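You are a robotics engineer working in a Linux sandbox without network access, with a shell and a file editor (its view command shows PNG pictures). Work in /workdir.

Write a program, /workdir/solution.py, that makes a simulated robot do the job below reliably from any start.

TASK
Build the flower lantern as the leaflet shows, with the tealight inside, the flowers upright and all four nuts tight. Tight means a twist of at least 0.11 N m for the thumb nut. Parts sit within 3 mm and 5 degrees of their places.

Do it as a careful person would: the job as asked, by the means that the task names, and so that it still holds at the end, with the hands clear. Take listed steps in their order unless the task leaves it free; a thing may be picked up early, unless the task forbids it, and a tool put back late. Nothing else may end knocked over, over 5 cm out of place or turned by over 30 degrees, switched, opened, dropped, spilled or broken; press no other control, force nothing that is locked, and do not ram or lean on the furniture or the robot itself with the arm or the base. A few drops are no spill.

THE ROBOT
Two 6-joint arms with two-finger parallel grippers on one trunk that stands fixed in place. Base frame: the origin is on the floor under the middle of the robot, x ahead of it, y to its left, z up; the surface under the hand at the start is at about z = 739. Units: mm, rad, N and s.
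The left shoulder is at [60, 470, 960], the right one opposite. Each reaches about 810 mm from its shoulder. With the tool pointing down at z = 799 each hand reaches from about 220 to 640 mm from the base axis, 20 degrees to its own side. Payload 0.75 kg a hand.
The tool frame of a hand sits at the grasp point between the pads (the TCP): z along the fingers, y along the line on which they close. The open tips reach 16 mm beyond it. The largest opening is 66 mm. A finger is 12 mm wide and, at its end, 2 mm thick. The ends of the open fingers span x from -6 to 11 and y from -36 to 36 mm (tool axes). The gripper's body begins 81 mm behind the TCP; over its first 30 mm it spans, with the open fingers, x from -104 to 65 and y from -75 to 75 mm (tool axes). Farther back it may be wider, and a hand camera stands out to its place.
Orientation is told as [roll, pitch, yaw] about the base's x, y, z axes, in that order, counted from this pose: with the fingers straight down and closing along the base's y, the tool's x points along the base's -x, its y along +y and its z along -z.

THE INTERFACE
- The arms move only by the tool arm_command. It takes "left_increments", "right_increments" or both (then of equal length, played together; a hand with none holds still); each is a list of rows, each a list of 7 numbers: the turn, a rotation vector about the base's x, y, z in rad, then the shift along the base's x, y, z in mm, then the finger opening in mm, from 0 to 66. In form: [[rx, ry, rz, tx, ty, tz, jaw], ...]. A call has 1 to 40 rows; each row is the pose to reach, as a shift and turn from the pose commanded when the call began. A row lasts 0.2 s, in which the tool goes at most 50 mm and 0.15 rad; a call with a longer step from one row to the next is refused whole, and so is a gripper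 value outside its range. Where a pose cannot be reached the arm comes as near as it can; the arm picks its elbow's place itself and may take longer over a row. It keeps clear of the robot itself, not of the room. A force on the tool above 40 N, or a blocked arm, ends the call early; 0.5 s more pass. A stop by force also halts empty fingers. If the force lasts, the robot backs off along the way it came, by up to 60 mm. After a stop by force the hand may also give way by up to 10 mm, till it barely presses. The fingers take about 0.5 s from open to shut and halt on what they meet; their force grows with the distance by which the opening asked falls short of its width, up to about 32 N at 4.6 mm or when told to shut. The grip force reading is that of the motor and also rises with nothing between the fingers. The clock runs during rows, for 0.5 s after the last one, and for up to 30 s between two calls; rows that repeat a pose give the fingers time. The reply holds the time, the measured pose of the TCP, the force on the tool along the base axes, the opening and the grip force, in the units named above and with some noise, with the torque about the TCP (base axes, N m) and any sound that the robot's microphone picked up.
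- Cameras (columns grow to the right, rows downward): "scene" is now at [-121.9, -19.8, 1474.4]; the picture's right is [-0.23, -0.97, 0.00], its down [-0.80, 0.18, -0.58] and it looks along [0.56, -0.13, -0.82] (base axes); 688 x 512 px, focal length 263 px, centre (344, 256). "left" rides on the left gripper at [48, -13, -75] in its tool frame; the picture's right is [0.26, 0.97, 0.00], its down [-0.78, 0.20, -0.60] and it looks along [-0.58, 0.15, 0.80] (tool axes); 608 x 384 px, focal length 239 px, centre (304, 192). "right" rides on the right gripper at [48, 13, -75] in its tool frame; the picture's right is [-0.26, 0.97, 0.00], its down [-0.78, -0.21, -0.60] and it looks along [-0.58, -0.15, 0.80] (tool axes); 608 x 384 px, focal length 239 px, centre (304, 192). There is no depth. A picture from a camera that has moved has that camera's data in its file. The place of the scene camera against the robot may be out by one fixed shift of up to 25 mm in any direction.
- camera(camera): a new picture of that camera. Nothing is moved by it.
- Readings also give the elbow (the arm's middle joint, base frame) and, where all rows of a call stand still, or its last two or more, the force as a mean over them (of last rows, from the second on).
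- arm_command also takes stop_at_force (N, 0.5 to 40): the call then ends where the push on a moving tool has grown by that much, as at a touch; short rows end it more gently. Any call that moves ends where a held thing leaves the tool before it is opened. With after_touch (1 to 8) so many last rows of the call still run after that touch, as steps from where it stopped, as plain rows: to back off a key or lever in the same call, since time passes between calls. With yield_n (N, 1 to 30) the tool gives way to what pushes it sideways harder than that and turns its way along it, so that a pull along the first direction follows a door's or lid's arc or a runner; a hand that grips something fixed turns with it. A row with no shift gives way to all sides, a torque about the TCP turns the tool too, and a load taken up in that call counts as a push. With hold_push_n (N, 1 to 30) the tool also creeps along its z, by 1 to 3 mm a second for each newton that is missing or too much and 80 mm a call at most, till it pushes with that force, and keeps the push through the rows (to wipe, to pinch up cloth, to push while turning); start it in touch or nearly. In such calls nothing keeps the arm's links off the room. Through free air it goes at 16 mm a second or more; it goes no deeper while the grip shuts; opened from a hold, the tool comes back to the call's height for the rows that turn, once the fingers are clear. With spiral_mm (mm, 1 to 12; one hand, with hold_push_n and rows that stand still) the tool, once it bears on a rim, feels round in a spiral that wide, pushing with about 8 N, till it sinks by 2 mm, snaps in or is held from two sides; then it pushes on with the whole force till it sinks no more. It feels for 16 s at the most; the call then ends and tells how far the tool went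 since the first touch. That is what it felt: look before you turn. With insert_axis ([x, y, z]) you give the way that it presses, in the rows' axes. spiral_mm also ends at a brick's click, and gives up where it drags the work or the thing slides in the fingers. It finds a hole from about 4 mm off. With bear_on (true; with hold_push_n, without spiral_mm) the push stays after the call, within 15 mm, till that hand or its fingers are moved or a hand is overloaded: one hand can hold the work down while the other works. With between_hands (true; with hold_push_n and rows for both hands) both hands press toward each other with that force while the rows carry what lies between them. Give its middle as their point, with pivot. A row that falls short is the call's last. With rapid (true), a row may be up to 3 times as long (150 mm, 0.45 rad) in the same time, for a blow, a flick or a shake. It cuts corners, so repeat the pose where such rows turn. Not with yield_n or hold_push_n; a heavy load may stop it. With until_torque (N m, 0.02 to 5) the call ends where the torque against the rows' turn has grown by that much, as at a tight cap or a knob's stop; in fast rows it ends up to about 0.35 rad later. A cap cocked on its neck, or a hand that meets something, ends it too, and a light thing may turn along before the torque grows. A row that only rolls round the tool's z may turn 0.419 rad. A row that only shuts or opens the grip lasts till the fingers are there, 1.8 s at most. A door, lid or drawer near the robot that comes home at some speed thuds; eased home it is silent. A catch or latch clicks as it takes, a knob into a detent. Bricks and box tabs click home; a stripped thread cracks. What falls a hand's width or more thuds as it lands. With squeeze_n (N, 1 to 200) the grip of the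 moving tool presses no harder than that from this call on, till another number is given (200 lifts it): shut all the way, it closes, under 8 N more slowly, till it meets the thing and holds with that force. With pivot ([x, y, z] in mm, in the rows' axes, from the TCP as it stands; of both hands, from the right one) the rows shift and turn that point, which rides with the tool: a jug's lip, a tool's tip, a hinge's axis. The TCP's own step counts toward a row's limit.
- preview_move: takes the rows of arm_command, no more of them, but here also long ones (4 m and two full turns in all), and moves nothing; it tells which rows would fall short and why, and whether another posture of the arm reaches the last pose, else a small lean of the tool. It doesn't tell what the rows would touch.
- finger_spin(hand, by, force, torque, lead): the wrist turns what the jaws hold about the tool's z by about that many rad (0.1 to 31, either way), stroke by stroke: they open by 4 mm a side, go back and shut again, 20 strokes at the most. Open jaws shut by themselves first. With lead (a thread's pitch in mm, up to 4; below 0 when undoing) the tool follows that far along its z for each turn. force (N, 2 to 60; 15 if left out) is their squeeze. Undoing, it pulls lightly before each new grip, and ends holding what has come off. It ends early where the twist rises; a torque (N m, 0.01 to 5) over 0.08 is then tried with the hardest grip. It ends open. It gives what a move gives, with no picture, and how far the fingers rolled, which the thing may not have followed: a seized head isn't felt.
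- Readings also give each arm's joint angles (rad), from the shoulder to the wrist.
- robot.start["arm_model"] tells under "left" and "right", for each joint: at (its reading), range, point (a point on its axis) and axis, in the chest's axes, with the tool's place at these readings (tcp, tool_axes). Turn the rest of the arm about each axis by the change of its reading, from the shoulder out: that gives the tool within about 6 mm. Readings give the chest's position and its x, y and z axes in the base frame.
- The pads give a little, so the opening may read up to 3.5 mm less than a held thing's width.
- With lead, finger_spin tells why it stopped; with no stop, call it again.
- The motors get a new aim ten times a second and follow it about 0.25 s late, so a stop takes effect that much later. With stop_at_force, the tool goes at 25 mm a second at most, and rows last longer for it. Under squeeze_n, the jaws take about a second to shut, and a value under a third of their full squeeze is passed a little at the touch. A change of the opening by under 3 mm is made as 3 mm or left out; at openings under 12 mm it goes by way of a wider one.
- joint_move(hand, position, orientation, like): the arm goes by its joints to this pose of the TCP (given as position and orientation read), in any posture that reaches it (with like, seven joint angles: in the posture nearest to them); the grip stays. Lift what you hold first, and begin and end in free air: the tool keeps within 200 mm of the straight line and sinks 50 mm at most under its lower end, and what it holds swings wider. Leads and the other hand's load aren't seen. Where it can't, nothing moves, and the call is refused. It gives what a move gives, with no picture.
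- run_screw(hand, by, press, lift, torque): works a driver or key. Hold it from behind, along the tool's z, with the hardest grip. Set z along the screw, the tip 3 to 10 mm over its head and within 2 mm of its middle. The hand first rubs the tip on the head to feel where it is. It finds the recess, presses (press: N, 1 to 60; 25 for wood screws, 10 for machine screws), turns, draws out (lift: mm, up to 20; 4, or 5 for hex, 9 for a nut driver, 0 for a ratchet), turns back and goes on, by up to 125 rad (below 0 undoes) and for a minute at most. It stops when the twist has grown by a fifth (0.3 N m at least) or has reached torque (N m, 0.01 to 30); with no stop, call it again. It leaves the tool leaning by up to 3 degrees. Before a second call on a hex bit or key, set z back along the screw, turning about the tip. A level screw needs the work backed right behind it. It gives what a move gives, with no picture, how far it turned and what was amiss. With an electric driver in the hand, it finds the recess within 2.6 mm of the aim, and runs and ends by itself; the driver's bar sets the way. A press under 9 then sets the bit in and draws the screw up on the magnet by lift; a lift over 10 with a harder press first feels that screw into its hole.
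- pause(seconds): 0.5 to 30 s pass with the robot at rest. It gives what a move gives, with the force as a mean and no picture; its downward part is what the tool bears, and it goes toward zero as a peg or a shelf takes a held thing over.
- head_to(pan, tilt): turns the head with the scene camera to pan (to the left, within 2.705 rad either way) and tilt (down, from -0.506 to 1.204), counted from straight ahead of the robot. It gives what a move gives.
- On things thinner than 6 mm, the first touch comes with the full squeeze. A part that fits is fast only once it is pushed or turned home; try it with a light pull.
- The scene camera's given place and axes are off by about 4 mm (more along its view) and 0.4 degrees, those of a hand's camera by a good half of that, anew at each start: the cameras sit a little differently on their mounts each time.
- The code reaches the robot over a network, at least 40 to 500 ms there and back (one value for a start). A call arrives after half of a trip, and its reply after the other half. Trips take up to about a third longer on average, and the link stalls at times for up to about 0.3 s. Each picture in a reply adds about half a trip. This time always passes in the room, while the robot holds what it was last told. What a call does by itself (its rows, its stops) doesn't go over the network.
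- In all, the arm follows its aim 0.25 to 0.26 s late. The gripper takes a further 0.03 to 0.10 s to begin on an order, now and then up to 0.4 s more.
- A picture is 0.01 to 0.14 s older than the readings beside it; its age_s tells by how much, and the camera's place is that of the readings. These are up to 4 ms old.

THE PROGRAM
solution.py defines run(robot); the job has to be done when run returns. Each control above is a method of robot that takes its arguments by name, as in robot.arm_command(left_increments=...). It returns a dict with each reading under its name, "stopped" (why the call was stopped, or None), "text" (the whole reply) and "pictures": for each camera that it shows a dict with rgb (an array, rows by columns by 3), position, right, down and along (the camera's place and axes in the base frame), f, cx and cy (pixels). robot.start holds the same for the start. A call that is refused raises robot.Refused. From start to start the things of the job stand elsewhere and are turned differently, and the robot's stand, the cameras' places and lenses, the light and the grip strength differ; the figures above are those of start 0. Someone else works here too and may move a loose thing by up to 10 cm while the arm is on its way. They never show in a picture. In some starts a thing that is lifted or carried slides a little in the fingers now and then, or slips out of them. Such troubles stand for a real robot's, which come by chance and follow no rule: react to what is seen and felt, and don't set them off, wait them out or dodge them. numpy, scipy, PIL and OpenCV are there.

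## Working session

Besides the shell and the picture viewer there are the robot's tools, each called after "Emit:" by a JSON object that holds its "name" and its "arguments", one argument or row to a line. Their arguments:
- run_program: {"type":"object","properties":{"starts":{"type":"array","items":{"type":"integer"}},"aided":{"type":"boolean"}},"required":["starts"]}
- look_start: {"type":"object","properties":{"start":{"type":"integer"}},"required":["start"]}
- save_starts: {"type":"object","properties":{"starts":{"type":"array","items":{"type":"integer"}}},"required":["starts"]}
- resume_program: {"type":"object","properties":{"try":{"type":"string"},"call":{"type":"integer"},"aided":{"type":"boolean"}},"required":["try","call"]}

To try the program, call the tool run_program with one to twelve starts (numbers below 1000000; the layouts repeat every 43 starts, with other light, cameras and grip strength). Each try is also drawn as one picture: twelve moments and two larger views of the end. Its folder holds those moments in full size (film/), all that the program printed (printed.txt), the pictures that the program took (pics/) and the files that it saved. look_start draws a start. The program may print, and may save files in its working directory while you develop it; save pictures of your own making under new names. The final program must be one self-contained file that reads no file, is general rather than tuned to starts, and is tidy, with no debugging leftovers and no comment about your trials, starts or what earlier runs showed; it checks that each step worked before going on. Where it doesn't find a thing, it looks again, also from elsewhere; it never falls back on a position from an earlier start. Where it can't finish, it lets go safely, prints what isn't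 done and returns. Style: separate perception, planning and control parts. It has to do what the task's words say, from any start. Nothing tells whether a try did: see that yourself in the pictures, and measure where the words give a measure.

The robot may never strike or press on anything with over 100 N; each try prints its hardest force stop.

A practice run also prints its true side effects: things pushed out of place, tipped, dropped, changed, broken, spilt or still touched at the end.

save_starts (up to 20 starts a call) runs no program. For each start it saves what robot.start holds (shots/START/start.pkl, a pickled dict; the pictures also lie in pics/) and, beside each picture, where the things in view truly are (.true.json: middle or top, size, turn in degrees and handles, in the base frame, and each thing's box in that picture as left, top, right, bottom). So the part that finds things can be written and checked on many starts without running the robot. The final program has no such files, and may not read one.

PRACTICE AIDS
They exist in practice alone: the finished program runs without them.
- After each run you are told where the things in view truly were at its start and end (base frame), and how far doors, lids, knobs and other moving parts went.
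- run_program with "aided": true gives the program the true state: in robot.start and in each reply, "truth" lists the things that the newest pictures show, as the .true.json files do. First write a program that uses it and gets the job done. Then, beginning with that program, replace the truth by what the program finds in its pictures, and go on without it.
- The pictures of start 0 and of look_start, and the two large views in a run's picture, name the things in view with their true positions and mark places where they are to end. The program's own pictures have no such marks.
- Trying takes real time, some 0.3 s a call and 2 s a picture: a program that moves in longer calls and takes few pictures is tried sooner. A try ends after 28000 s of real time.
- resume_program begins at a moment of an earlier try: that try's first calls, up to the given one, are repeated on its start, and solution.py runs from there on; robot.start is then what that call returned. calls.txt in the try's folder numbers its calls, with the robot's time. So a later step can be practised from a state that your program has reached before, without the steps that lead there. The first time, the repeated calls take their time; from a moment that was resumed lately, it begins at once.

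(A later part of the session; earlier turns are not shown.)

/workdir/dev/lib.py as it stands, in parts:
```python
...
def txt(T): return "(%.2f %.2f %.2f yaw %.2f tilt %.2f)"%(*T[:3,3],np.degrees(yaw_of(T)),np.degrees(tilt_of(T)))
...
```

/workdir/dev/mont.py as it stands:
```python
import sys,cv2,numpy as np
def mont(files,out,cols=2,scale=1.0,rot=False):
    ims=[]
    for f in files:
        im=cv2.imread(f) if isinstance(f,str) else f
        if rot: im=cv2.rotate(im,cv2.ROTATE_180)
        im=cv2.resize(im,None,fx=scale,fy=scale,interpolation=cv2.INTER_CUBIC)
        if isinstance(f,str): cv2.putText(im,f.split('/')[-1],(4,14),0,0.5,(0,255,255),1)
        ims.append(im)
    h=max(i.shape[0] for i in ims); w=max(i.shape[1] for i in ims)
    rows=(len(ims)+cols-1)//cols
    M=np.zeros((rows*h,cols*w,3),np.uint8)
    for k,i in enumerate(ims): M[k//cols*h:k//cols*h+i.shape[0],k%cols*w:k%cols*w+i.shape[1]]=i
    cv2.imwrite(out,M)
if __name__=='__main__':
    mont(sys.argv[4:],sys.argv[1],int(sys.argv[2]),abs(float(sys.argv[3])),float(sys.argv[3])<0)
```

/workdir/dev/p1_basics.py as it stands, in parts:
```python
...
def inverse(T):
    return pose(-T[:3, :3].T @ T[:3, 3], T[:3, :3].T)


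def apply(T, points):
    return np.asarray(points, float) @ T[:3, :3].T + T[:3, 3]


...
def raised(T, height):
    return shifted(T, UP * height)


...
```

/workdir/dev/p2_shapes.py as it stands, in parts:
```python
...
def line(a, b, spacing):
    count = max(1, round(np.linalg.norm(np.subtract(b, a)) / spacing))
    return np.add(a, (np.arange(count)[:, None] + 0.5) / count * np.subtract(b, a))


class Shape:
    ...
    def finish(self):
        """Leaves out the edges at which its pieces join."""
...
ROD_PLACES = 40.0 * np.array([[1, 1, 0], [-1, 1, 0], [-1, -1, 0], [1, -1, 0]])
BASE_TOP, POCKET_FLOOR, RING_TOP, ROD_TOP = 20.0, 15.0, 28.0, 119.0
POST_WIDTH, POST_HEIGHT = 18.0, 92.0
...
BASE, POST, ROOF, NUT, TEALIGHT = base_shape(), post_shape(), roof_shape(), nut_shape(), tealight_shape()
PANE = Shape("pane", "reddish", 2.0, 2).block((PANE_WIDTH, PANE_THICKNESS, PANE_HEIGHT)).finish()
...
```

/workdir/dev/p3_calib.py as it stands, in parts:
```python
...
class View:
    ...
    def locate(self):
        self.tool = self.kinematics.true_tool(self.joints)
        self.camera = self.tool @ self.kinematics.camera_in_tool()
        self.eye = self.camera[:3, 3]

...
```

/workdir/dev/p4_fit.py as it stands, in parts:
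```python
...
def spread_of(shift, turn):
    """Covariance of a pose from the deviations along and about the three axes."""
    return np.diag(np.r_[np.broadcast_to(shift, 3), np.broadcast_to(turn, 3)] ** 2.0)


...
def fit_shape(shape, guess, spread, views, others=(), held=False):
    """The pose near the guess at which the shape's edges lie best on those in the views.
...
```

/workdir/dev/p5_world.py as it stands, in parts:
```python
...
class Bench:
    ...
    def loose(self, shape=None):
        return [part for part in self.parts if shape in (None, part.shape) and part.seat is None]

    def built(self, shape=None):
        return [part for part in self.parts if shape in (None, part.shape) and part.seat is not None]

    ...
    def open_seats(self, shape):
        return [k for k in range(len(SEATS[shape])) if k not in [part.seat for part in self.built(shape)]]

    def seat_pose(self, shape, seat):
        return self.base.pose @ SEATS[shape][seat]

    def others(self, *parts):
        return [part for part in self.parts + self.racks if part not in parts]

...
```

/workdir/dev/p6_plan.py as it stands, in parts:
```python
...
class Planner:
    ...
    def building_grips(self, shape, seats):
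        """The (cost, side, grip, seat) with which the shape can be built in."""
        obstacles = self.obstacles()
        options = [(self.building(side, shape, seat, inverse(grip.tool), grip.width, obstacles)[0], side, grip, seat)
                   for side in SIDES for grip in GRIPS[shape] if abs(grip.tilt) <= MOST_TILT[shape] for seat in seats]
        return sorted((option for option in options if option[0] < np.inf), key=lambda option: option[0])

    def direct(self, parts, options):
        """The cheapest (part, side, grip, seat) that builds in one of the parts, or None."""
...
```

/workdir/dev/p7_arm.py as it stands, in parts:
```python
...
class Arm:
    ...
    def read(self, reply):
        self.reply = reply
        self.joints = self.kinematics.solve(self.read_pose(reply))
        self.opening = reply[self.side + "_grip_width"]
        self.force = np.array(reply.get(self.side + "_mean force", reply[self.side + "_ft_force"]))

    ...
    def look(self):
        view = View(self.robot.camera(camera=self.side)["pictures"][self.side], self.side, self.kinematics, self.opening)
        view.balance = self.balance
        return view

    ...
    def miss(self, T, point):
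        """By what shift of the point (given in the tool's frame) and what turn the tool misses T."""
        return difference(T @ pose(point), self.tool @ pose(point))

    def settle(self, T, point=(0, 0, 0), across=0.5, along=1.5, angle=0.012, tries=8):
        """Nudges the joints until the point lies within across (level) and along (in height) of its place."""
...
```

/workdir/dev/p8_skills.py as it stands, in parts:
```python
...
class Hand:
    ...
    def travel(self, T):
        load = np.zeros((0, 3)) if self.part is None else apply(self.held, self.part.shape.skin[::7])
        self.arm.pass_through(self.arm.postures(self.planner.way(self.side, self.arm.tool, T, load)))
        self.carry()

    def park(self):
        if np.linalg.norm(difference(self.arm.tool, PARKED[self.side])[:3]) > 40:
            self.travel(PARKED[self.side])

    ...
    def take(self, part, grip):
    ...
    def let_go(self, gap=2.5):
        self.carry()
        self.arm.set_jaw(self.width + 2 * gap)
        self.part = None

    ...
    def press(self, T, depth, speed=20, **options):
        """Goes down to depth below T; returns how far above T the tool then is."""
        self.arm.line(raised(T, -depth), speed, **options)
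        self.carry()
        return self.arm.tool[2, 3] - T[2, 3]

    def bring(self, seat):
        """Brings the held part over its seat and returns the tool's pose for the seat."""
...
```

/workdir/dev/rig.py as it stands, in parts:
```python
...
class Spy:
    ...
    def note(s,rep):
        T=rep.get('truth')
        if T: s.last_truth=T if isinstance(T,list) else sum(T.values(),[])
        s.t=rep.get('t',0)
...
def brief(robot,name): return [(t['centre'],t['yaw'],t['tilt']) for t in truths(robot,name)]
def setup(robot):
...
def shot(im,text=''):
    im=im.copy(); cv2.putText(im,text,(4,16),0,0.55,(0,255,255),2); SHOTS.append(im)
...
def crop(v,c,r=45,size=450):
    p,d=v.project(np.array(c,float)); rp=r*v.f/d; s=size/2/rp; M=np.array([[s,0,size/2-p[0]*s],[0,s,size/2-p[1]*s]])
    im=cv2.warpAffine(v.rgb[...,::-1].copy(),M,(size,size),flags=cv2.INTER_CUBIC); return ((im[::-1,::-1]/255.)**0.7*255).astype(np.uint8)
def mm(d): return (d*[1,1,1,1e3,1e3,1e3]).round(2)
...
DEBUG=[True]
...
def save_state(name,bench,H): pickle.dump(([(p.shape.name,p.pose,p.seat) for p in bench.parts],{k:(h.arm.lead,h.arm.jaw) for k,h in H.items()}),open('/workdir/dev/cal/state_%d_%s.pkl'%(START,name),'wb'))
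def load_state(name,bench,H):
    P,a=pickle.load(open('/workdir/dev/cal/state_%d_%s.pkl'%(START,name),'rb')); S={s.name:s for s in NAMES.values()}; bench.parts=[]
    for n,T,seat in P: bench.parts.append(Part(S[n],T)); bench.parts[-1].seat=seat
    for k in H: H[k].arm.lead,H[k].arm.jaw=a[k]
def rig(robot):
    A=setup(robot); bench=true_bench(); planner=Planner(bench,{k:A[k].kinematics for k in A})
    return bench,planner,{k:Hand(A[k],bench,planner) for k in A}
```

```bash
cd /workdir; cat dev/lib.py dev/rig.py dev/views.py; head -40 runs/015_start3/printed.txt
```

```text
# dev helper: exec all parts
import glob,sys,os,pickle,time
sys.path.insert(0,'/workdir/dev')
for _f in sorted(glob.glob('/workdir/dev/p[0-9]*.py')): exec(compile(open(_f).read(),_f,'exec'))
from mont import mont
np.set_printoptions(precision=2,suppress=True,linewidth=200)
class Thing:
    def __init__(s,shape,T): s.shape=shape; s.pose=T
def show(view,shape,T,others=(),held=False,size=450,r=None,gamma=0.7,more=()):
    px=expected_edges(shape,T,view,others,held)[0]
    W=view.tool@T if held else T
    if len(px): c=(px.min(0)+px.max(0))/2; r=r or (px.max(0)-px.min(0)).max()/2+12
    else: c=view.project(W[:3,3])[0]; r=r or 80
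    s=size/2/r; M=np.array([[s,0,size/2-c[0]*s],[0,s,size/2-c[1]*s]])
    im=cv2.warpAffine(view.rgb[...,::-1].copy(),M,(size,size),flags=cv2.INTER_CUBIC); im=((im/255.)**gamma*255).astype(np.uint8)
    for pts,col in [(px,(0,255,0))]+[(expected_edges(a,b,view,(),h)[0],(255,255,0)) for a,b,h in more]:
        for p in pts: cv2.circle(im,tuple(int(round(a*16)) for a in (p-c)*s+size/2),14,col,-1,cv2.LINE_AA,4)
    return im
def txt(T): return "(%.2f %.2f %.2f yaw %.2f tilt %.2f)"%(*T[:3,3],np.degrees(yaw_of(T)),np.degrees(tilt_of(T)))
def classpic(v):
    c=v.colours.astype(np.float32)/255; pal=np.array([[0,60,160],[255,80,255],[0,255,255],[255,255,255],[90,130,110]],np.float32)
    im=np.clip(np.tensordot(c[[0,1,3,4,5]].transpose(1,2,0),pal,1),0,255); im[v.free==0]*=0.4; return im.astype(np.uint8)
# dev helper for experiments: calibrated arms (cached per start), logging
exec(open('/workdir/dev/lib.py').read())
import re
from views import SURVEY
START=int(re.search(r'start(\d+)',os.getcwd()).group(1)) if 'start' in os.getcwd() else None
class Spy:
    def __init__(s,r): s.r=r; s.start=r.start; s.Refused=r.Refused; s.truth={}; s.note(r.start); s.t=0; s.n=0; s.log=[]
    def note(s,rep):
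        T=rep.get('truth')
        if T: s.last_truth=T if isinstance(T,list) else sum(T.values(),[])
        s.t=rep.get('t',0)
    def __getattr__(s,n):
        f=getattr(s.r,n)
        def g(**k):
            rep=f(**k); s.note(rep); s.n+=1
            if n!='camera': s.log.append((n,k,{a:b for a,b in rep.items() if a not in('pictures','truth')}))
            return rep
        return g
def truths(robot,name):
    return list({tuple(t['centre']):t for t in robot.last_truth if name in t['name']}.values())
def brief(robot,name): return [(t['centre'],t['yaw'],t['tilt']) for t in truths(robot,name)]
def setup(robot):
    A={k:Arm(robot,k) for k in SIDES}; fn='/workdir/dev/cal/%d.pkl'%START
    if not os.path.exists(fn):
        V=[]
        for x,y,z,r,p,w in SURVEY:
            for k,s in SIDES.items():
                A[k].pass_through(A[k].postures([pose((x,y*s,z),tool_axes(r*s,p,w*s))])); V.append(A[k].look())
        calibrate(V,[v.free for v in V])
        b=truths(robot,'board') or [t for t in (robot.start['truth'] if isinstance(robot.start['truth'],list) else sum(robot.start['truth'].values(),[])) if 'board' in t['name']]
        b=b[0]['centre']
        f=fit_shape(BOARD,standing(b[0],b[1],739),spread_of([6,6,3],[0.01,0.01,0.01]),V); print('board',txt(f.pose),f.support)
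        S=standing(b[0],b[1],750.4)@inverse(f.pose@pose((0,0,11)))
        os.makedirs('/workdir/dev/cal',exist_ok=True); pickle.dump({k:(A[k].kinematics.errors,S) for k in A},open(fn,'wb'))
    E=pickle.load(open(fn,'rb'))
    for k in A: A[k].kinematics.errors,A[k].kinematics.stand=E[k]
    return A
SHOTS=[]
def shot(im,text=''):
    im=im.copy(); cv2.putText(im,text,(4,16),0,0.55,(0,255,255),2); SHOTS.append(im)
def finish(cols=4):
    if SHOTS: mont(SHOTS,'/tmp/run.png',cols)
def look_from(side,eye,target,roll):
    s=SIDES[side]; d=unit(np.array([-0.25,0.067*s,0.96])); R0=tool_axes(0,0,roll)
    R=turn_between(R0@d,unit(np.array(target,float)-eye))@R0
    return pose(eye-R@np.array([48,-13*s,-75.]),R)
def fly(arm,T,**k): arm.pass_through(arm.postures([T]),**k)
def crop(v,c,r=45,size=450):
    p,d=v.project(np.array(c,float)); rp=r*v.f/d; s=size/2/rp; M=np.array([[s,0,size/2-p[0]*s],[0,s,size/2-p[1]*s]])
    im=cv2.warpAffine(v.rgb[...,::-1].copy(),M,(size,size),flags=cv2.INTER_CUBIC); return ((im[::-1,::-1]/255.)**0.7*255).astype(np.uint8)
def mm(d): return (d*[1,1,1,1e3,1e3,1e3]).round(2)
def grip_of(point,yaw,tilt,x=2.0):
    """tool pose in the part's frame"""
    return pose(point,tool_axes(0,-tilt,yaw))@pose((-x,0,0))
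log=print
DEBUG=[True]
def debug(view,shape,T,others,held):
    if DEBUG[0]: shot(show(view,shape,T,others,held,size=360),shape.name+(' held' if held else ''))
NAMES={'lantern base':BASE,'battery tealight':TEALIGHT,'lantern roof':ROOF,'grooved post':POST,'flower pane':PANE,'thumb nut':NUT}
def true_bench():
    from tab import truth
    cwd=os.getcwd(); os.chdir('/workdir'); T=truth(START%43); os.chdir(cwd)
    b=[t for t in T if 'board' in t['name']][0]['centre']; bench=Bench(standing(b[0],b[1],750.4))
    for t in T:
        if t['name'] in NAMES:
            sh=NAMES[t['name']]; bench.parts.append(Part(sh,standing(*t['centre'][:2],750.4,np.radians(t['yaw']))))
            if sh is PANE: bench.racks.append(Part(RACK,bench.parts[-1].pose))
    return bench
def save_state(name,bench,H): pickle.dump(([(p.shape.name,p.pose,p.seat) for p in bench.parts],{k:(h.arm.lead,h.arm.jaw) for k,h in H.items()}),open('/workdir/dev/cal/state_%d_%s.pkl'%(START,name),'wb'))
def load_state(name,bench,H):
    P,a=pickle.load(open('/workdir/dev/cal/state_%d_%s.pkl'%(START,name),'rb')); S={s.name:s for s in NAMES.values()}; bench.parts=[]
    for n,T,seat in P: bench.parts.append(Part(S[n],T)); bench.parts[-1].seat=seat
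    for k in H: H[k].arm.lead,H[k].arm.jaw=a[k]
def rig(robot):
    A=setup(robot); bench=true_bench(); planner=Planner(bench,{k:A[k].kinematics for k in A})
    return bench,planner,{k:Hand(A[k],bench,planner) for k in A}
SURVEY=[(300,330,1000,0,0.2,-0.2),(430,340,980,0.1,-0.1,0.6),(540,300,965,0,-0.35,-0.3),(520,150,965,-0.35,-0.4,-0.9),(430,130,990,-0.35,-0.1,-1.6),
(400,200,950,0.05,0.15,-2.3),(290,130,1020,-0.25,0.1,-1.2),(250,130,980,-0.1,0.15,-0.3),(350,150,950,0.2,-0.2,0.5),(450,140,950,-0.15,-0.25,0.0),(400,250,1040,0,0,-0.6)]
no plan tealight [(np.float64(9.0), 'right', np.float64(0.0)), (np.float64(9.1), 'left', np.float64(0.0)), (np.float64(9.3), 'right', np.float64(-0.09)), (np.float64(9.7), 'left', np.float64(-0.09)), (np.float64(14.3), 'right', np.float64(0.09)), (np.float64(14.3), 'left', np.float64(0.09))]
post left 0.0 2 plan 0.2s t 0.0
   locate post (475.21 255.56 750.58 yaw -89.17 tilt 0.06) [ 0.21  0.56  0.18 -0.15 -1.06 14.49] 0.90 559
   at grip [ 0.46 -0.45 -0.25  0.69  1.92 -7.05]
   width 17.2
   held [ -2.24  -0.11  -0.03   5.35 -31.25  -1.11] 0.89 433
   held [-0.11  0.26  0.01 -2.9  -2.22 -8.33] 0.88 436
   locate base (306.99 -17.86 750.29 yaw -99.09 tilt 0.13) [-0.01  0.14 -0.11 -0.26 -2.23 -1.52] 0.90 885
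   above [ 0.19  0.64 -0.53  1.52  6.25 -2.74]
   in -7.171060461794582 [  0.58  -0.48 -96.82   5.56   0.8   -1.66] [ 1.8 -3.3  2.8]
   down 10.152603115484794 [ -0.41  -2.5  -10.17  -5.96   0.16  -2.11] [ 0.2 -1.   2.1] None
   seat 2.4863265848985066 [ 0.19 -0.51 -2.48  6.7  -0.03 -0.6 ] [ 0.6  2.5 16.7]
   open [ 2.28 -0.26  5.07  6.1  -5.45 -0.36]
   locate post (272.68 29.78 767.06 yaw -99.44 tilt 0.40) [-0.91  1.31 -0.62  1.09 -1.5  -6.74] 0.86 428
   rel (-1.62 -1.36 1.86 yaw -0.35 tilt 0.33) [([306.0, -18.0, 809.0], -99.0, 0)] [([273.0, 28.0, 810.0], 171.0, 0), ([475.0, 183.0, 796.0], -90.0, 0), ([400.0, 255.0, 796.0], -90.0, 0), ([400.0, 183.0, 796.0], -90.0, 0)]
post left 0.17453292519943295 1 plan 0.2s t 36.0
   locate post (475.31 183.58 750.18 yaw -89.35 tilt 0.23) [ 0.31  0.58 -0.22  1.88 -3.47 11.31] 0.97 695
   at grip [  1.83  -1.06   1.43  -4.45 -16.3   -1.83]
   width 17.2
   held [ -1.4   -0.02  -0.35  13.56 -15.58  -3.84] 0.96 576
   held [ 0.13 -0.08 -0.    1.28  1.32  5.85] 0.94 578
   locate base (306.69 -17.20 750.03 yaw -99.63 tilt 0.09) [-0.3   0.66 -0.26  1.3   1.02 -9.43] 0.86 1135
   above [ 0.26 -0.31  0.94  5.26  7.15 -0.72]
   in -3.6111971887251 [   0.64   -0.54 -100.4     7.61    4.24    3.22] [ 2.  -1.7  2.5]
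   down 13.427767164420402 [  0.48  -1.27 -13.43   3.61  -0.48  -0.93] [ 0.5 -1.1  2.6] None
   seat -0.7180882906944817 [-0.44 -1.24  0.72 -1.75  4.1  -0.44] [-0.9  0.9  9.8]
   open [-0.47 -0.88  4.81  0.76  6.07  5.07]
   locate post (352.49 16.69 764.81 yaw -98.92 tilt 0.31) [-0.74 -0.08  0.41  0.55  1.03 11.88] 0.94 578
   rel (-1.10 -0.49 -0.31 yaw 0.71 tilt 0.22) [([306.0, -18.0, 809.0], -99.0, 0)] [([273.0, 28.0, 810.0], 171.0, 0), ([353.0, 15.0, 810.0], 171.0, 0), ([400.0, 255.0, 796.0], -90.0, 0), ([400.0, 183.0, 796.0], -90.0, 0)]
post left 0.17453292519943295 3 plan 0.2s t 73.1
   locate post (400.68 255.62 750.45 yaw -89.28 tilt 0.19) [ 0.68  0.62  0.05  1.08 -3.19 12.53] 0.97 671
   at grip [-0.56 -0.59 -0.13 -6.59 -0.45 -4.49]
   width 17.2
   held [ -1.37  -0.48  -0.18   5.69 -15.9   -4.47] 0.97 618
   held [-0.01 -0.12 -0.16  1.75 -2.28  6.27] 0.95 618
   locate base (306.56 -17.11 749.98 yaw -99.38 tilt 0.23) [-0.13  0.09 -0.05  2.85 -0.02  4.24] 0.93 778
   above [ 0.61  0.24  0.49  3.35 -1.89  0.15]
   in -6.172275576420475 [ -0.93  -0.19 -97.82   2.71   5.07   2.27] [ 1.2 -1.6  2.2]
   down 13.126705295627858 [  0.69  -1.03 -13.11   6.29  -0.5    4.1 ] [ 0.2 -1.1  2. ] None
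   seat -1.0074067151666668 [-0.01 -0.73  1.01  1.21  5.15  0.28] [-1.4  4.5  7.6]
```

View /tmp/run.png

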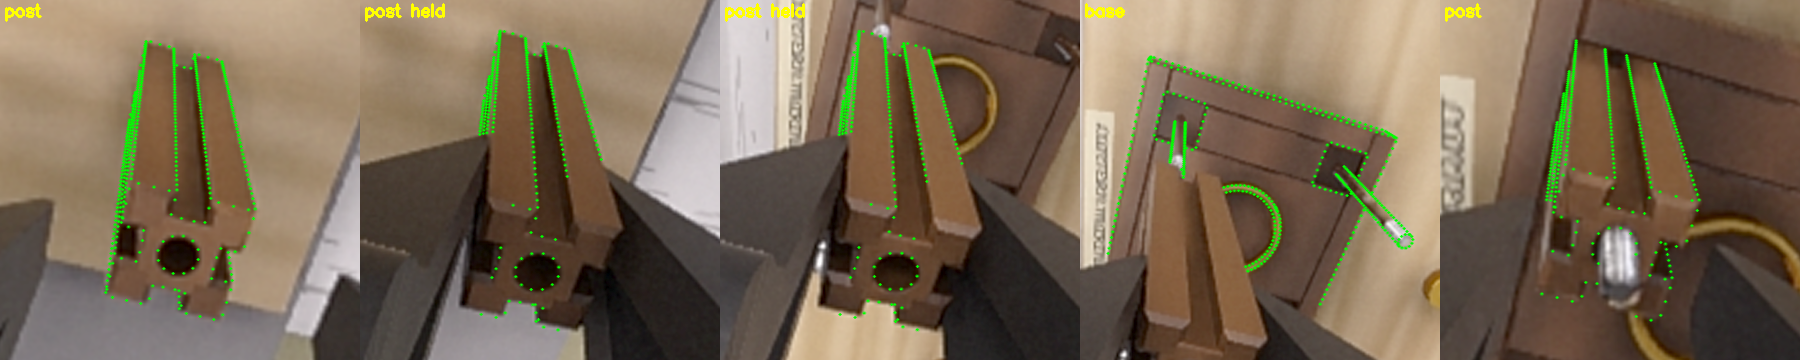

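```bash
cd /workdir; ls runs/015_start3 runs/015_start3/film; tail -5 runs/015_start3/calls.txt; cat dev/tab.py; python dev/tab.py | head -60; ls start0 start0/pics shots | head -80
```

```text
runs/015_start3:
calls.txt
film
film.png
log.pkl
pics
printed.txt
solution.py

runs/015_start3/film:
00_0s.png
01_11s.png
02_23s.png
03_36s.png
04_48s.png
05_60s.png
06_79s.png
07_90s.png
08_101s.png
09_113s.png
10_132s.png
11_143s.png
84 136.9 s arm_command
85 139.1 s arm_command
86 140.3 s arm_command
87 142.4 s arm_command
88 142.7 s camera
import json
def truth(i):
    seen={}
    for c in ['scene','left','right']:
        for t in json.load(open(f'shots/{i}/pics/000_{c}.true.json'))['things']:
            if 'size' not in t: continue
            seen[(t['name'],tuple(t['centre']))]=t
    return list(seen.values())
if __name__=='__main__':
  for i in range(46):
    T=truth(i)
    g=lambda n:[t for t in T if t['name']==n]
    if not g('lantern making board'): print(i,'NO BOARD',[(t['name'],t['centre']) for t in T]); continue
    b=g('lantern making board')[0]
    f=lambda t:"(%d,%d,%d y%d t%d)"%(*t['centre'],t['yaw'],t['tilt'])
    print(i,'board',f(b),'base',*map(f,g('lantern base')),'roof',*map(f,g('lantern roof')),'tea',*map(f,g('battery tealight')))
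    print('      nuts',*map(f,g('thumb nut')), 'npost',len(g('grooved post')),'npane',len(g('flower pane')), set(t['name'] for t in T)-{'lantern making board','lantern base','lantern roof','battery tealight','thumb nut','grooved post','flower pane'})
    rel=sorted((round(t['centre'][0]-b['centre'][0]),round(t['centre'][1]-b['centre'][1]),t['yaw'],t['tilt']) for t in g('grooved post')+g('flower pane'))
    if i==0: rel0=rel; print(rel)
    elif rel!=rel0: print('      ',rel)
0 board (375,-120,752 y-90 t0) base (366,-72,810 y-86 t0) roof (274,129,771 y-47 t0) tea (210,-55,763 y157 t22)
      nuts (362,-312,756 y-13 t0) (512,-44,757 y56 t0) (337,-397,756 y170 t0) (272,-432,756 y-141 t0) npost 4 npane 4 set()
[(25, 203, -90.0, 0), (25, 275, -90.0, 0), (70, -288, 0.0, 2), (70, -232, 0.0, 2), (70, -176, 0.0, 2), (70, -120, 0.0, 2), (100, 203, -90.0, 0), (100, 275, -90.0, 0)]
1 board (475,-20,752 y-90 t0) base (424,1,809 y-133 t0) roof (401,273,771 y151 t0) tea (635,153,766 y-50 t28)
      nuts (353,161,756 y-117 t0) (541,123,756 y-85 t0) (440,-226,756 y60 t0) (467,-296,756 y-21 t0) npost 4 npane 4 set()
2 board (425,-20,752 y-90 t0) base (462,-32,810 y71 t0) roof (318,189,771 y-40 t0) tea (588,-161,765 y-146 t21)
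      nuts (415,-188,756 y-148 t0) (320,-173,756 y-105 t0) (556,-232,757 y78 t0) (330,-323,756 y103 t0) npost 4 npane 4 set()
3 board (375,-20,752 y-90 t0) base (307,-18,809 y-99 t0) roof (302,166,771 y-19 t0) tea (523,37,769 y12 t0)
      nuts (337,-199,756 y-39 t0) (433,-44,756 y175 t0) (536,-246,752 y-30 t29) npost 4 npane 4 {'grey silicone mat'}
4 board (525,-20,752 y-90 t0) base (565,-43,810 y-90 t0) roof (404,41,771 y169 t0) tea (428,-152,768 y170 t0)
      nuts (385,-257,756 y7 t0) (521,-183,756 y65 t0) (460,-289,756 y-116 t0) (396,-321,756 y150 t0) npost 4 npane 4 set()
5 board (475,-20,752 y-90 t0) base (501,-24,810 y-170 t0) roof (352,93,771 y0 t0) tea (521,127,769 y143 t0)
      nuts (341,-229,756 y174 t0) (352,-20,756 y12 t0) (381,-310,756 y83 t0) (455,-321,756 y-17 t0) npost 4 npane 4 set()
6 board (475,80,752 y-90 t0) base (525,80,810 y-90 t0) roof (374,100,771 y-61 t0) tea (446,413,764 y38 t27)
      nuts (452,-32,756 y90 t0) (419,-101,756 y175 t0) (394,-206,756 y-110 t0) (460,-226,756 y-160 t0) npost 4 npane 4 set()
7 board (425,30,752 y-90 t0) base (454,101,810 y107 t0) roof (291,10,771 y12 t0) tea (405,291,769 y77 t0)
      nuts (583,140,752 y-149 t37) (572,-287,757 y-68 t0) (385,-281,756 y-171 t0) (572,-222,757 y179 t0) npost 4 npane 4 set()
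8 NO BOARD [('lantern base', [525.0, 80.0, 810.0]), ('battery tealight', [615.0, 177.0, 769.0]), ('lantern roof', [381.0, 320.0, 771.0]), ('grooved post', [575.0, 355.0, 796.0]), ('flower pane', [545.0, -40.0, 793.0]), ('grooved post', [575.0, 283.0, 796.0]), ('flower pane', [545.0, -96.0, 793.0]), ('grooved post', [500.0, 355.0, 796.0]), ('flower pane', [545.0, -152.0, 793.0]), ('grooved post', [500.0, 283.0, 796.0]), ('flower pane', [545.0, -208.0, 793.0]), ('thumb nut', [635.0, 127.0, 752.0]), ('thumb nut', [397.0, 64.0, 756.0]), ('thumb nut', [456.0, -142.0, 756.0]), ('thumb nut', [380.0, -230.0, 756.0])]
9 board (475,-20,752 y-90 t0) base (525,-20,810 y-90 t0) roof (391,191,771 y33 t0) tea (605,105,769 y139 t0)
      nuts (315,-81,745 y81 t0) (330,-31,756 y-60 t0) (400,-313,756 y-123 t0) (466,-279,756 y46 t0) npost 4 npane 4 set()
10 board (475,80,752 y-90 t0) base (510,63,810 y89 t0) roof (382,294,771 y12 t0) tea (342,77,768 y84 t0)
      nuts (316,147,750 y103 t43) (367,17,756 y-121 t0) (462,-145,756 y31 t0) (346,-189,756 y113 t0) npost 4 npane 4 set()
11 board (475,-70,752 y-90 t0) base (525,-70,810 y-90 t0) roof (395,116,771 y-133 t0) tea (634,245,767 y-130 t29)
      nuts (476,-167,756 y-72 t0) (372,-121,756 y118 t0) (474,-355,756 y-71 t0) (380,-369,756 y-109 t0) npost 4 npane 4 set()
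12 board (475,30,752 y-90 t0) base (451,27,810 y-168 t0) roof (356,266,771 y-158 t0) tea (464,-83,769 y122 t0)
      nuts (313,-301,748 y-63 t90) (548,-36,756 y161 t0) (461,-177,756 y104 t0) (390,-169,756 y24 t0) npost 4 npane 4 set()
13 board (525,-70,752 y-90 t0) base (575,-70,810 y-90 t0) roof (421,90,771 y39 t0) tea (508,-190,769 y84 t0)
      nuts (452,-221,756 y-117 t0) (398,-94,756 y-129 t0) (441,-380,756 y27 t0) (492,-267,756 y-62 t0) npost 4 npane 4 set()
14 board (425,30,752 y-90 t0) base (369,18,809 y33 t0) roof (341,337,771 y95 t0) tea (460,180,769 y-175 t0)
      nuts (565,28,757 y-111 t0) (338,-299,750 y-114 t46) (404,-236,756 y-102 t0) (303,-221,756 y69 t0) npost 4 npane 4 set()
15 board (375,-70,752 y-90 t0) base (425,-70,810 y-90 t0) roof (273,-29,771 y-131 t0) tea (506,79,769 y-147 t0)
      nuts (420,-409,748 y-155 t90) (239,-244,756 y103 t0) (252,-346,756 y-75 t0) (514,-271,757 y-83 t0) npost 4 npane 4 set()
16 board (425,30,752 y-90 t0) base (357,-24,809 y-75 t0) roof (350,180,771 y-90 t0) tea (322,282,768 y83 t0)
      nuts (331,80,756 y38 t0) (280,76,756 y56 t0) (303,-284,756 y61 t0) (344,-204,756 y38 t0) npost 4 npane 4 set()
17 board (475,-20,752 y-90 t0) base (494,-40,810 y-70 t0) roof (412,267,771 y171 t0) tea (516,126,769 y5 t0)
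      nuts (364,-129,756 y-15 t0) (316,-311,750 y97 t38) (356,-323,756 y-2 t0) (471,-288,756 y-91 t0) npost 4 npane 4 set()
18 board (425,30,752 y-90 t0) base (475,30,810 y-90 t0) roof (347,211,771 y-113 t0) tea (568,189,769 y95 t0)
      nuts (388,-86,756 y41 t0) (279,-271,756 y44 t0) (444,-173,756 y177 t0) (405,-273,756 y176 t0) npost 4 npane 4 set()
19 board (425,-70,752 y-90 t0) base (435,-98,810 y179 t0) roof (293,-178,771 y-170 t0) tea (388,198,768 y161 t0)
      nuts (559,-6,757 y129 t0) (486,79,756 y68 t0) (392,-313,756 y-157 t0) (355,-368,756 y-16 t0) npost 4 npane 4 set()
20 board (425,-20,752 y-90 t0) base (427,-33,810 y-129 t0) roof (294,160,771 y-87 t0) tea (351,282,768 y-36 t0)
      nuts (266,-45,750 y-141 t47) (439,132,756 y-132 t0) (322,-223,756 y135 t0) (407,-257,756 y82 t0) npost 4 npane 4 set()
21 board (375,-20,752 y-90 t0) base (425,-20,810 y-90 t0) roof (304,191,771 y70 t0) tea (377,-171,769 y89 t0)
      nuts (260,-81,756 y-100 t0) (271,-29,756 y-114 t0) (254,-234,756 y-100 t0) (332,-316,756 y-80 t0) npost 4 npane 4 set()
22 board (425,-70,752 y-90 t0) base (475,-70,810 y-90 t0) roof (314,27,771 y4 t0) tea (409,71,769 y84 t0)
      nuts (293,-367,756 y55 t0) (306,-250,756 y87 t0) (422,-309,756 y108 t0) (374,-367,756 y-166 t0) npost 4 npane 4 set()
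23 board (375,-20,752 y-90 t0) base (425,-20,810 y-90 t0) roof (305,281,771 y19 t0) tea (540,-110,765 y-177 t19)
      nuts (217,-113,750 y86 t43) (380,-118,756 y48 t0) (538,-252,751 y-89 t90) (538,-297,751 y-84 t90) npost 4 npane 4 set()
24 board (425,30,752 y-90 t0) base (460,-2,810 y-14 t0) roof (342,288,771 y-73 t0) tea (587,189,766 y38 t22)
      nuts (329,22,756 y-105 t0) (573,-37,757 y-54 t0) (425,-247,756 y-17 t0) (605,-272,747 y111 t180) npost 4 npane 4 set()
25 board (475,80,752 y-90 t0) base (526,44,810 y7 t0) roof (406,280,771 y-82 t0) tea (337,112,768 y-56 t0)
      nuts (340,-116,756 y32 t0) (364,-14,756 y-17 t0) (607,-218,757 y-135 t0) (351,-210,756 y-1 t0) npost 4 npane 4 set()
26 board (425,30,752 y-90 t0) base (475,30,810 y-90 t0) roof (353,200,771 y-90 t0) tea (330,9,768 y-120 t0)
      nuts (290,-256,756 y-63 t0) (452,-300,750 y-147 t42) (302,-209,756 y127 t0) npost 4 npane 4 {'grey silicone mat'}
27 board (425,30,752 y-90 t0) base (475,30,810 y-90 t0) roof (307,291,771 y-116 t0) tea (546,184,769 y-118 t0)
      nuts (454,-61,756 y111 t0) (332,12,756 y-172 t0) (400,-187,756 y-166 t0) (314,-167,756 y-50 t0) npost 4 npane 4 set()
28 NO BOARD [('lantern base', [525.0, 30.0, 810.0]), ('battery tealight', [634.0, -105.0, 767.0]), ('lantern roof', [359.0, 224.0, 771.0]), ('grooved post', [575.0, 305.0, 796.0]), ('flower pane', [545.0, -90.0, 793.0]), ('grooved post', [575.0, 233.0, 796.0]), ('flower pane', [545.0, -146.0, 793.0]), ('grooved post', [500.0, 305.0, 796.0]), ('flower pane', [545.0, -202.0, 793.0]), ('grooved post', [500.0, 233.0, 796.0]), ('flower pane', [545.0, -258.0, 793.0]), ('thumb nut', [362.0, -16.0, 756.0]), ('thumb nut', [611.0, 66.0, 757.0]), ('thumb nut', [477.0, -284.0, 756.0]), ('thumb nut', [362.0, -269.0, 756.0])]
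29 board (475,80,752 y-90 t0) base (525,80,810 y-90 t0) roof (349,136,771 y112 t0) tea (311,-27,764 y84 t24)
      nuts (385,17,756 y-63 t0) (375,-81,756 y-100 t0) (465,-119,756 y164 t0) (409,-154,756 y149 t0) npost 4 npane 4 set()
30 board (475,-20,752 y-90 t0) base (469,-30,810 y-97 t0) roof (358,199,771 y147 t0) tea (333,-80,768 y141 t0)
shots:
0
1
10
11
12
13
14
15
16
17
18
19
2
20
21
22
23
24
25
26
27
28
29
3
30
31
32
33
34
35
36
37
38
39
4
40
41
42
43
44
45
5
6
7
8
9

start0:
pics

start0/pics:
000_left.json
000_left.png
000_right.json
000_right.png
000_scene.json
000_scene.pngException ignored on flushing sys.stdout:
BrokenPipeError: [Errno 32] Broken pipe
```

View /workdir/start0/pics/000_scene.png

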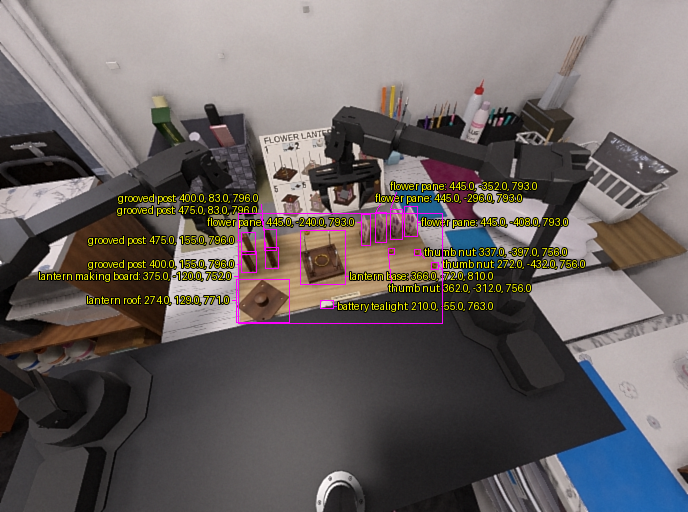

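```bash
cd /workdir; sed -i 's/BASE_TOP, POCKET_FLOOR, RING_TOP, ROD_TOP = 20.0, 15.0/BASE_TOP, POCKET_FLOOR, RING_TOP, ROD_TOP = 20.0, 14.0/' dev/p2_shapes.py
cat > solution.py <<'EOF'
exec(open('/workdir/dev/rig.py').read())
def run(robot):
    robot=Spy(robot)
    try: body(robot)
    finally: finish(5); pickle.dump(robot.log,open('log.pkl','wb'))
def body(robot):
    bench,planner,H=rig(robot); load_state('posts',bench,H)
    for p in bench.built(POST): p.pose=bench.seat_pose(POST,p.seat)
    for n,shape in enumerate([PANE]*4):
        DEBUG[0]=n<2
        t=time.time(); opts=planner.building_grips(shape,bench.open_seats(shape)); plan=planner.direct(bench.loose(shape),opts)
        if plan is None: print('no plan',shape.name,[(round(o[0],1),o[1],round(o[2].tilt,2)) for o in opts]); continue
        part,side,grip,seat=plan; h=H[side]; arm=h.arm
        print(shape.name,side,grip.tilt,seat,'plan %.1fs'%(time.time()-t),'t',arm.reply['t'])
        H['left' if side=='right' else 'right'].park()
        h.take(part,grip); tool=h.bring(seat); E=ENTRY[shape]; p=h.held[:3,3]
        h.travel(raised(tool,E+16)); arm.line(raised(tool,E+3),20); arm.settle(raised(tool,E+3),p,across=0.7,tries=3); print('   above',mm(arm.miss(raised(tool,E+3),p)))
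        v=arm.look(); shot(crop(v,apply(arm.tool,p),60,360),'above')
        for post in bench.built(POST):
            f=fit_shape(POST,post.pose,spread_of([1,1,0.5],[0.008,0.008,0.06]),[v],bench.others(post)); print('     post',post.seat,txt(inverse(bench.seat_pose(POST,post.seat))@f.pose),'%.2f %d'%(f.support,f.seen))
        for k in range(4):
            left=h.press(raised(tool,E),9); print('   in',left,mm(arm.miss(tool,p)),arm.force)
            if left<-3: break
            v=arm.look(); shot(crop(v,apply(arm.tool,p),60,360),'blocked')
            arm.line(raised(tool,E+3),20); arm.settle(raised(tool,E+3),p,across=0.7,tries=3); print('   above',mm(arm.miss(raised(tool,E+3),p)))
        else: return
        print('   down',h.press(tool,-8,stop_at_force=10),mm(arm.miss(tool,p)),arm.force,arm.reply['stopped'])
        print('   seat',h.press(tool,2),mm(arm.miss(tool,p)),arm.force)
        h.let_go(); part.seat=seat; print('   open',mm(arm.miss(tool,p)))
        arm.line(raised(tool,45),60); h.locate(part,[arm.look()],1.0); print('   rel',txt(inverse(bench.seat_pose(shape,seat))@part.pose),brief(robot,'base'),brief(robot,shape.name))
    save_state('panes',bench,H); print('calls',robot.n)
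EOF
```

```text
(no output)
```

Emit:
{"name": "resume_program", "arguments": {
  "try": "015_start3",
  "call": 88,
  "aided": true
}}

```text
start 3: the program crashed; ended at 143 s after 0 calls; force stops 0; side effects: none; picture: runs/016_start3/film.png
truly, at the start (base frame, mm): lantern base middle [307.0, -18.0, 809.0], turned -99.0 degrees; battery tealight middle [523.0, 37.0, 769.0], turned 12.0 degrees; lantern roof middle [302.0, 166.0, 771.0], turned -19.0 degrees; grooved post middle [475.0, 255.0, 796.0], turned -90.0 degrees; flower pane middle [445.0, -140.0, 793.0], turned 0.0 degrees; grooved post middle [475.0, 183.0, 796.0], turned -90.0 degrees; flower pane middle [445.0, -196.0, 793.0], turned 0.0 degrees; grooved post middle [400.0, 255.0, 796.0], turned -90.0 degrees; flower pane middle [445.0, -252.0, 793.0], turned 0.0 degrees; grooved post middle [400.0, 183.0, 796.0], turned -90.0 degrees; flower pane middle [445.0, -308.0, 793.0], turned 0.0 degrees; thumb nut middle [337.0, -199.0, 756.0], turned -39.0 degrees; thumb nut middle [433.0, -44.0, 756.0], turned 175.0 degrees; thumb nut middle [536.0, -246.0, 752.0], turned -30.0 degrees; lantern making board middle [375.0, -20.0, 752.0], turned -90.0 degrees; grey silicone mat middle [478.0, -3.0, 741.0], turned 180.0 degrees
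truly, at the end (base frame, mm): lantern base middle [306.0, -18.0, 809.0], turned -100.0 degrees; battery tealight middle [523.0, 37.0, 769.0], turned 12.0 degrees; lantern roof middle [302.0, 166.0, 771.0], turned -19.0 degrees; grooved post middle [273.0, 28.0, 810.0], turned 170.0 degrees; flower pane middle [445.0, -140.0, 793.0], turned 0.0 degrees; grooved post middle [352.0, 15.0, 810.0], turned 170.0 degrees; flower pane middle [445.0, -196.0, 793.0], turned 0.0 degrees; grooved post middle [260.0, -50.0, 810.0], turned 170.0 degrees; flower pane middle [445.0, -252.0, 793.0], turned 0.0 degrees; grooved post middle [338.0, -64.0, 810.0], turned 170.0 degrees; flower pane middle [445.0, -308.0, 793.0], turned 0.0 degrees; thumb nut middle [337.0, -199.0, 756.0], turned -39.0 degrees; thumb nut middle [433.0, -44.0, 756.0], turned 175.0 degrees; thumb nut middle [504.0, -323.0, 757.0], turned 21.0 degrees; lantern making board middle [375.0, -20.0, 752.0], turned -90.0 degrees; grey silicone mat middle [478.0, -3.0, 741.0], turned 180.0 degrees
Traceback (most recent call last):
  File "solution.py", line 4, in run
    try: body(robot)
         ~~~~^^^^^^^
  File "solution.py", line 7, in body
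    bench,planner,H=rig(robot); load_state('posts',bench,H)
                    ~~~^^^^^^^
  File "<string>", line 75, in rig
  File "<string>", line 23, in setup
  File "/workdir/dev/p7_arm.py", line 15, in __init__
    mount = inverse(self.read_pose(robot.start)) @ camera_pose(robot.start["pictures"][side])
                                                               ~~~~~~~~~~~~~~~~~~~~~~~^^^^^^
KeyError: 'right'
```

```bash
cd /workdir; python - <<'EOF'
s=open('dev/rig.py').read()
s=s.replace("""s.note(r.start); s.t=0; s.n=0; s.log=[]
""","""s.note(r.start); s.t=0; s.n=0; s.log=[]
    def fix_start(s):
        if 'left_position' not in s.start or not all(k in s.start.get('pictures',{}) for k in SIDES):
            s.start=dict(s.pause(seconds=0.5)); s.start['pictures']={k:s.camera(camera=k)['pictures'][k] for k in SIDES}
""")
s=s.replace("def setup(robot):\n","def setup(robot):\n    robot.fix_start()\n")
open('dev/rig.py','w').write(s)
EOF
```

```text
(no output)
```

Emit:
{"name": "resume_program", "arguments": {
  "try": "015_start3",
  "call": 88,
  "aided": true
}}

```text
start 3: the program crashed; ended at 241 s after 70 calls; force stops 0; side effects: none; picture: runs/017_start3/film.png
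truly, at the start (base frame, mm): lantern base middle [307.0, -18.0, 809.0], turned -99.0 degrees; battery tealight middle [523.0, 37.0, 769.0], turned 12.0 degrees; lantern roof middle [302.0, 166.0, 771.0], turned -19.0 degrees; grooved post middle [475.0, 255.0, 796.0], turned -90.0 degrees; flower pane middle [445.0, -140.0, 793.0], turned 0.0 degrees; grooved post middle [475.0, 183.0, 796.0], turned -90.0 degrees; flower pane middle [445.0, -196.0, 793.0], turned 0.0 degrees; grooved post middle [400.0, 255.0, 796.0], turned -90.0 degrees; flower pane middle [445.0, -252.0, 793.0], turned 0.0 degrees; grooved post middle [400.0, 183.0, 796.0], turned -90.0 degrees; flower pane middle [445.0, -308.0, 793.0], turned 0.0 degrees; thumb nut middle [337.0, -199.0, 756.0], turned -39.0 degrees; thumb nut middle [433.0, -44.0, 756.0], turned 175.0 degrees; thumb nut middle [536.0, -246.0, 752.0], turned -30.0 degrees; lantern making board middle [375.0, -20.0, 752.0], turned -90.0 degrees; grey silicone mat middle [478.0, -3.0, 741.0], turned 180.0 degrees
truly, at the end (base frame, mm): lantern base middle [307.0, -28.0, 809.0], turned -82.0 degrees; battery tealight middle [523.0, 37.0, 769.0], turned 12.0 degrees; lantern roof middle [302.0, 167.0, 771.0], turned -19.0 degrees; grooved post middle [263.0, 6.0, 810.0], turned -173.0 degrees; flower pane middle [445.0, -140.0, 793.0], turned 0.0 degrees; grooved post middle [341.0, 16.0, 810.0], turned -172.0 degrees; flower pane middle [445.0, -196.0, 793.0], turned 0.0 degrees; grooved post middle [273.0, -74.0, 810.0], turned -172.0 degrees; flower pane middle [351.0, -3.0, 823.0], turned 80.0 degrees; grooved post middle [352.0, -63.0, 810.0], turned -170.0 degrees; flower pane middle [268.0, -35.0, 812.0], turned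 98.0 degrees; thumb nut middle [337.0, -198.0, 756.0], turned -39.0 degrees; thumb nut middle [433.0, -43.0, 756.0], turned 175.0 degrees; lantern making board middle [375.0, -19.0, 752.0], turned -90.0 degrees; grey silicone mat middle [479.0, -3.0, 741.0], turned 180.0 degrees; lantern leaflet middle [685.0, -60.0, 874.0], turned -90.0 degrees
e right 0.08726646259971647 0 plan 0.2s t 184.3
   locate pane (444.89 -250.54 750.21 yaw 0.15 tilt 2.78) [-0.11  1.46 -0.19 48.48  0.02  2.65] 0.80 365
   at grip [ 0.35 -0.1   0.37 -1.67 -1.27 -5.32]
   width 2.9
   held [  1.85   2.08   0.78 -11.89  18.1  -23.46] 0.76 275
   held [ 0.28 -1.05  2.72 13.89 -6.35 12.66] 0.84 271
   locate base (306.47 -18.15 749.65 yaw -99.67 tilt 0.22) [ 0.61  0.17 -0.21  1.75  0.14  2.03] 0.57 662
   above [ -0.71   0.59  -0.65 -13.91   4.3    1.49]
     post 2 (-1.90 -1.34 0.22 yaw 0.71 tilt 1.21) 0.92 410
     post 1 (-0.32 -0.19 -0.05 yaw -1.32 tilt 0.06) 0.83 193
     post 3 (0.00 0.00 -0.00 yaw -0.00 tilt 0.00) 0.00 0
     post 0 (0.59 -0.00 0.03 yaw 0.45 tilt 0.26) 0.58 148
   in -0.787853312379184 [ -1.01   1.99 -85.2   -3.76   4.58   1.58] [-1.1 -5.5 18.3]
   above [  1.09   0.99   2.98  18.54 -13.44   2.57]
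   in -1.6435171574423748 [  0.07  -1.95 -84.34  -7.75   5.2   -2.4 ] [ 2.8 -0.6 18.6]
   above [  1.59   1.88   4.8   24.64 -19.52   3.28]
   in -2.3859363381035337 [ -1.17  -1.16 -83.61  -1.76   4.38  -6.42] [ 1.9 -1.  17.3]
   above [ 0.06  0.09  5.32  1.24 -2.19 -3.88]
   in -4.745263435303855 [ -0.93  -1.65 -81.24  -8.76   5.24   4.59] [ 3.2  1.3 13. ]
   down 67.16851920949875 [ -0.34  -0.8  -67.15 -13.44   7.12   3.69] [-2.8 -5.7  2.2] stopped in row 8 (right hand): the force on the tool changed by as much as was asked; the commanded pose now lies on the row's line, as far along as the tool got
   seat -0.24673307564148672 [-0.88 -0.67  0.26 -9.29  5.57  1.53] [0.7 0.6 6.2]
   open [ -0.54  -0.78   0.26 -10.6    3.73   4.37]
   locate pane (346.81 -23.58 769.42 yaw 79.25 tilt 0.53) [  0.08   0.67  -0.04 -17.9    0.75 -17.42] 0.47 163
Traceback (most recent call last):
  File "solution.py", line 4, in run
    try: body(robot)
         ~~~~^^^^^^^
  File "solution.py", line 30, in body
    arm.line(raised(tool,45),60); h.locate(part,[arm.look()],1.0); print('   rel',txt(inverse(bench.seat_pose(shape,seat))@part.pose),brief(robot,'base'),brief(robot,shape.name))
                                  ~~~~~~~~^^^^^^^^^^^^^^^^^^^^^^^
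  File "/workdir/dev/p8_skills.py", line 40, in locate
    raise Trouble(f"the {part.shape.name} is not where it was")
<run_path>.Trouble: the pane is not where it was
```

```bash
cd /workdir; head -24 runs/017_start3/printed.txt | cut -c1-400
```

```text
pane right 0.0 2 plan 0.3s t 144.0
   locate pane (445.15 -306.37 750.44 yaw 0.11 tilt 2.80) [  0.15   1.63   0.04  46.85 -13.95   1.85] 0.79 344
   at grip [ 0.31  0.86  2.   -2.5   1.07 -4.3 ]
   width 2.9
   held [  0.05   0.7   -0.25  -6.45  11.1  -35.04] 0.73 232
   held [ 0.11 -1.19 -0.15  6.83  0.46 25.32] 0.97 230
   locate base (305.86 -18.32 749.86 yaw -99.78 tilt 0.17) [-0.56 -0.62  0.25 -1.2  -0.19 -4.  ] 0.85 802
   above [-0.37  0.37  0.59 -5.4   0.26 -0.98]
     post 2 (-0.18 -0.45 0.00 yaw -3.66 tilt 0.39) 0.86 113
     post 1 (-0.06 0.10 -0.21 yaw 1.09 tilt 0.18) 0.95 322
     post 3 (-0.17 -0.15 0.08 yaw 0.02 tilt 0.24) 0.89 215
     post 0 (0.52 -0.13 -0.25 yaw -0.39 tilt 0.26) 0.96 426
   in -7.098226364929701 [  0.88   2.32 -78.9   -5.39   0.23  -1.  ] [3.  3.9 2.9]
   down 11.694301020802072 [  0.66   2.1  -11.69  -1.19  -0.57  -1.08] [0.6 2.  1.8] None
   seat 0.8773659048623585 [-0.26  0.93 -0.88  2.71  4.67 -1.19] [-1.7 -3.7  8.9]
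   open [-0.26  0.83 -0.68  2.71  4.67 -1.19]
   locate pane (269.18 -13.02 770.76 yaw 79.86 tilt 2.04) [  2.54  -0.54   0.11  -5.12 -27.64  -7.37] 0.87 218
   rel (-0.97 -3.01 0.99 yaw -0.35 tilt 1.91) [([306.0, -18.0, 809.0], -100.0, 0)] [([445.0, -140.0, 793.0], 0.0, 3), ([445.0, -196.0, 793.0], 0.0, 3), ([445.0, -252.0, 793.0], 0.0, 3), ([267.0, -11.0, 812.0], 80.0, 0)]
pane right 0.08726646259971647 0 plan 0.2s t 184.3
   locate pane (444.89 -250.54 750.21 yaw 0.15 tilt 2.78) [-0.11  1.46 -0.19 48.48  0.02  2.65] 0.80 365
   at grip [ 0.35 -0.1   0.37 -1.67 -1.27 -5.32]
   width 2.9
   held [  1.85   2.08   0.78 -11.89  18.1  -23.46] 0.76 275
   held [ 0.28 -1.05  2.72 13.89 -6.35 12.66] 0.84 271
```

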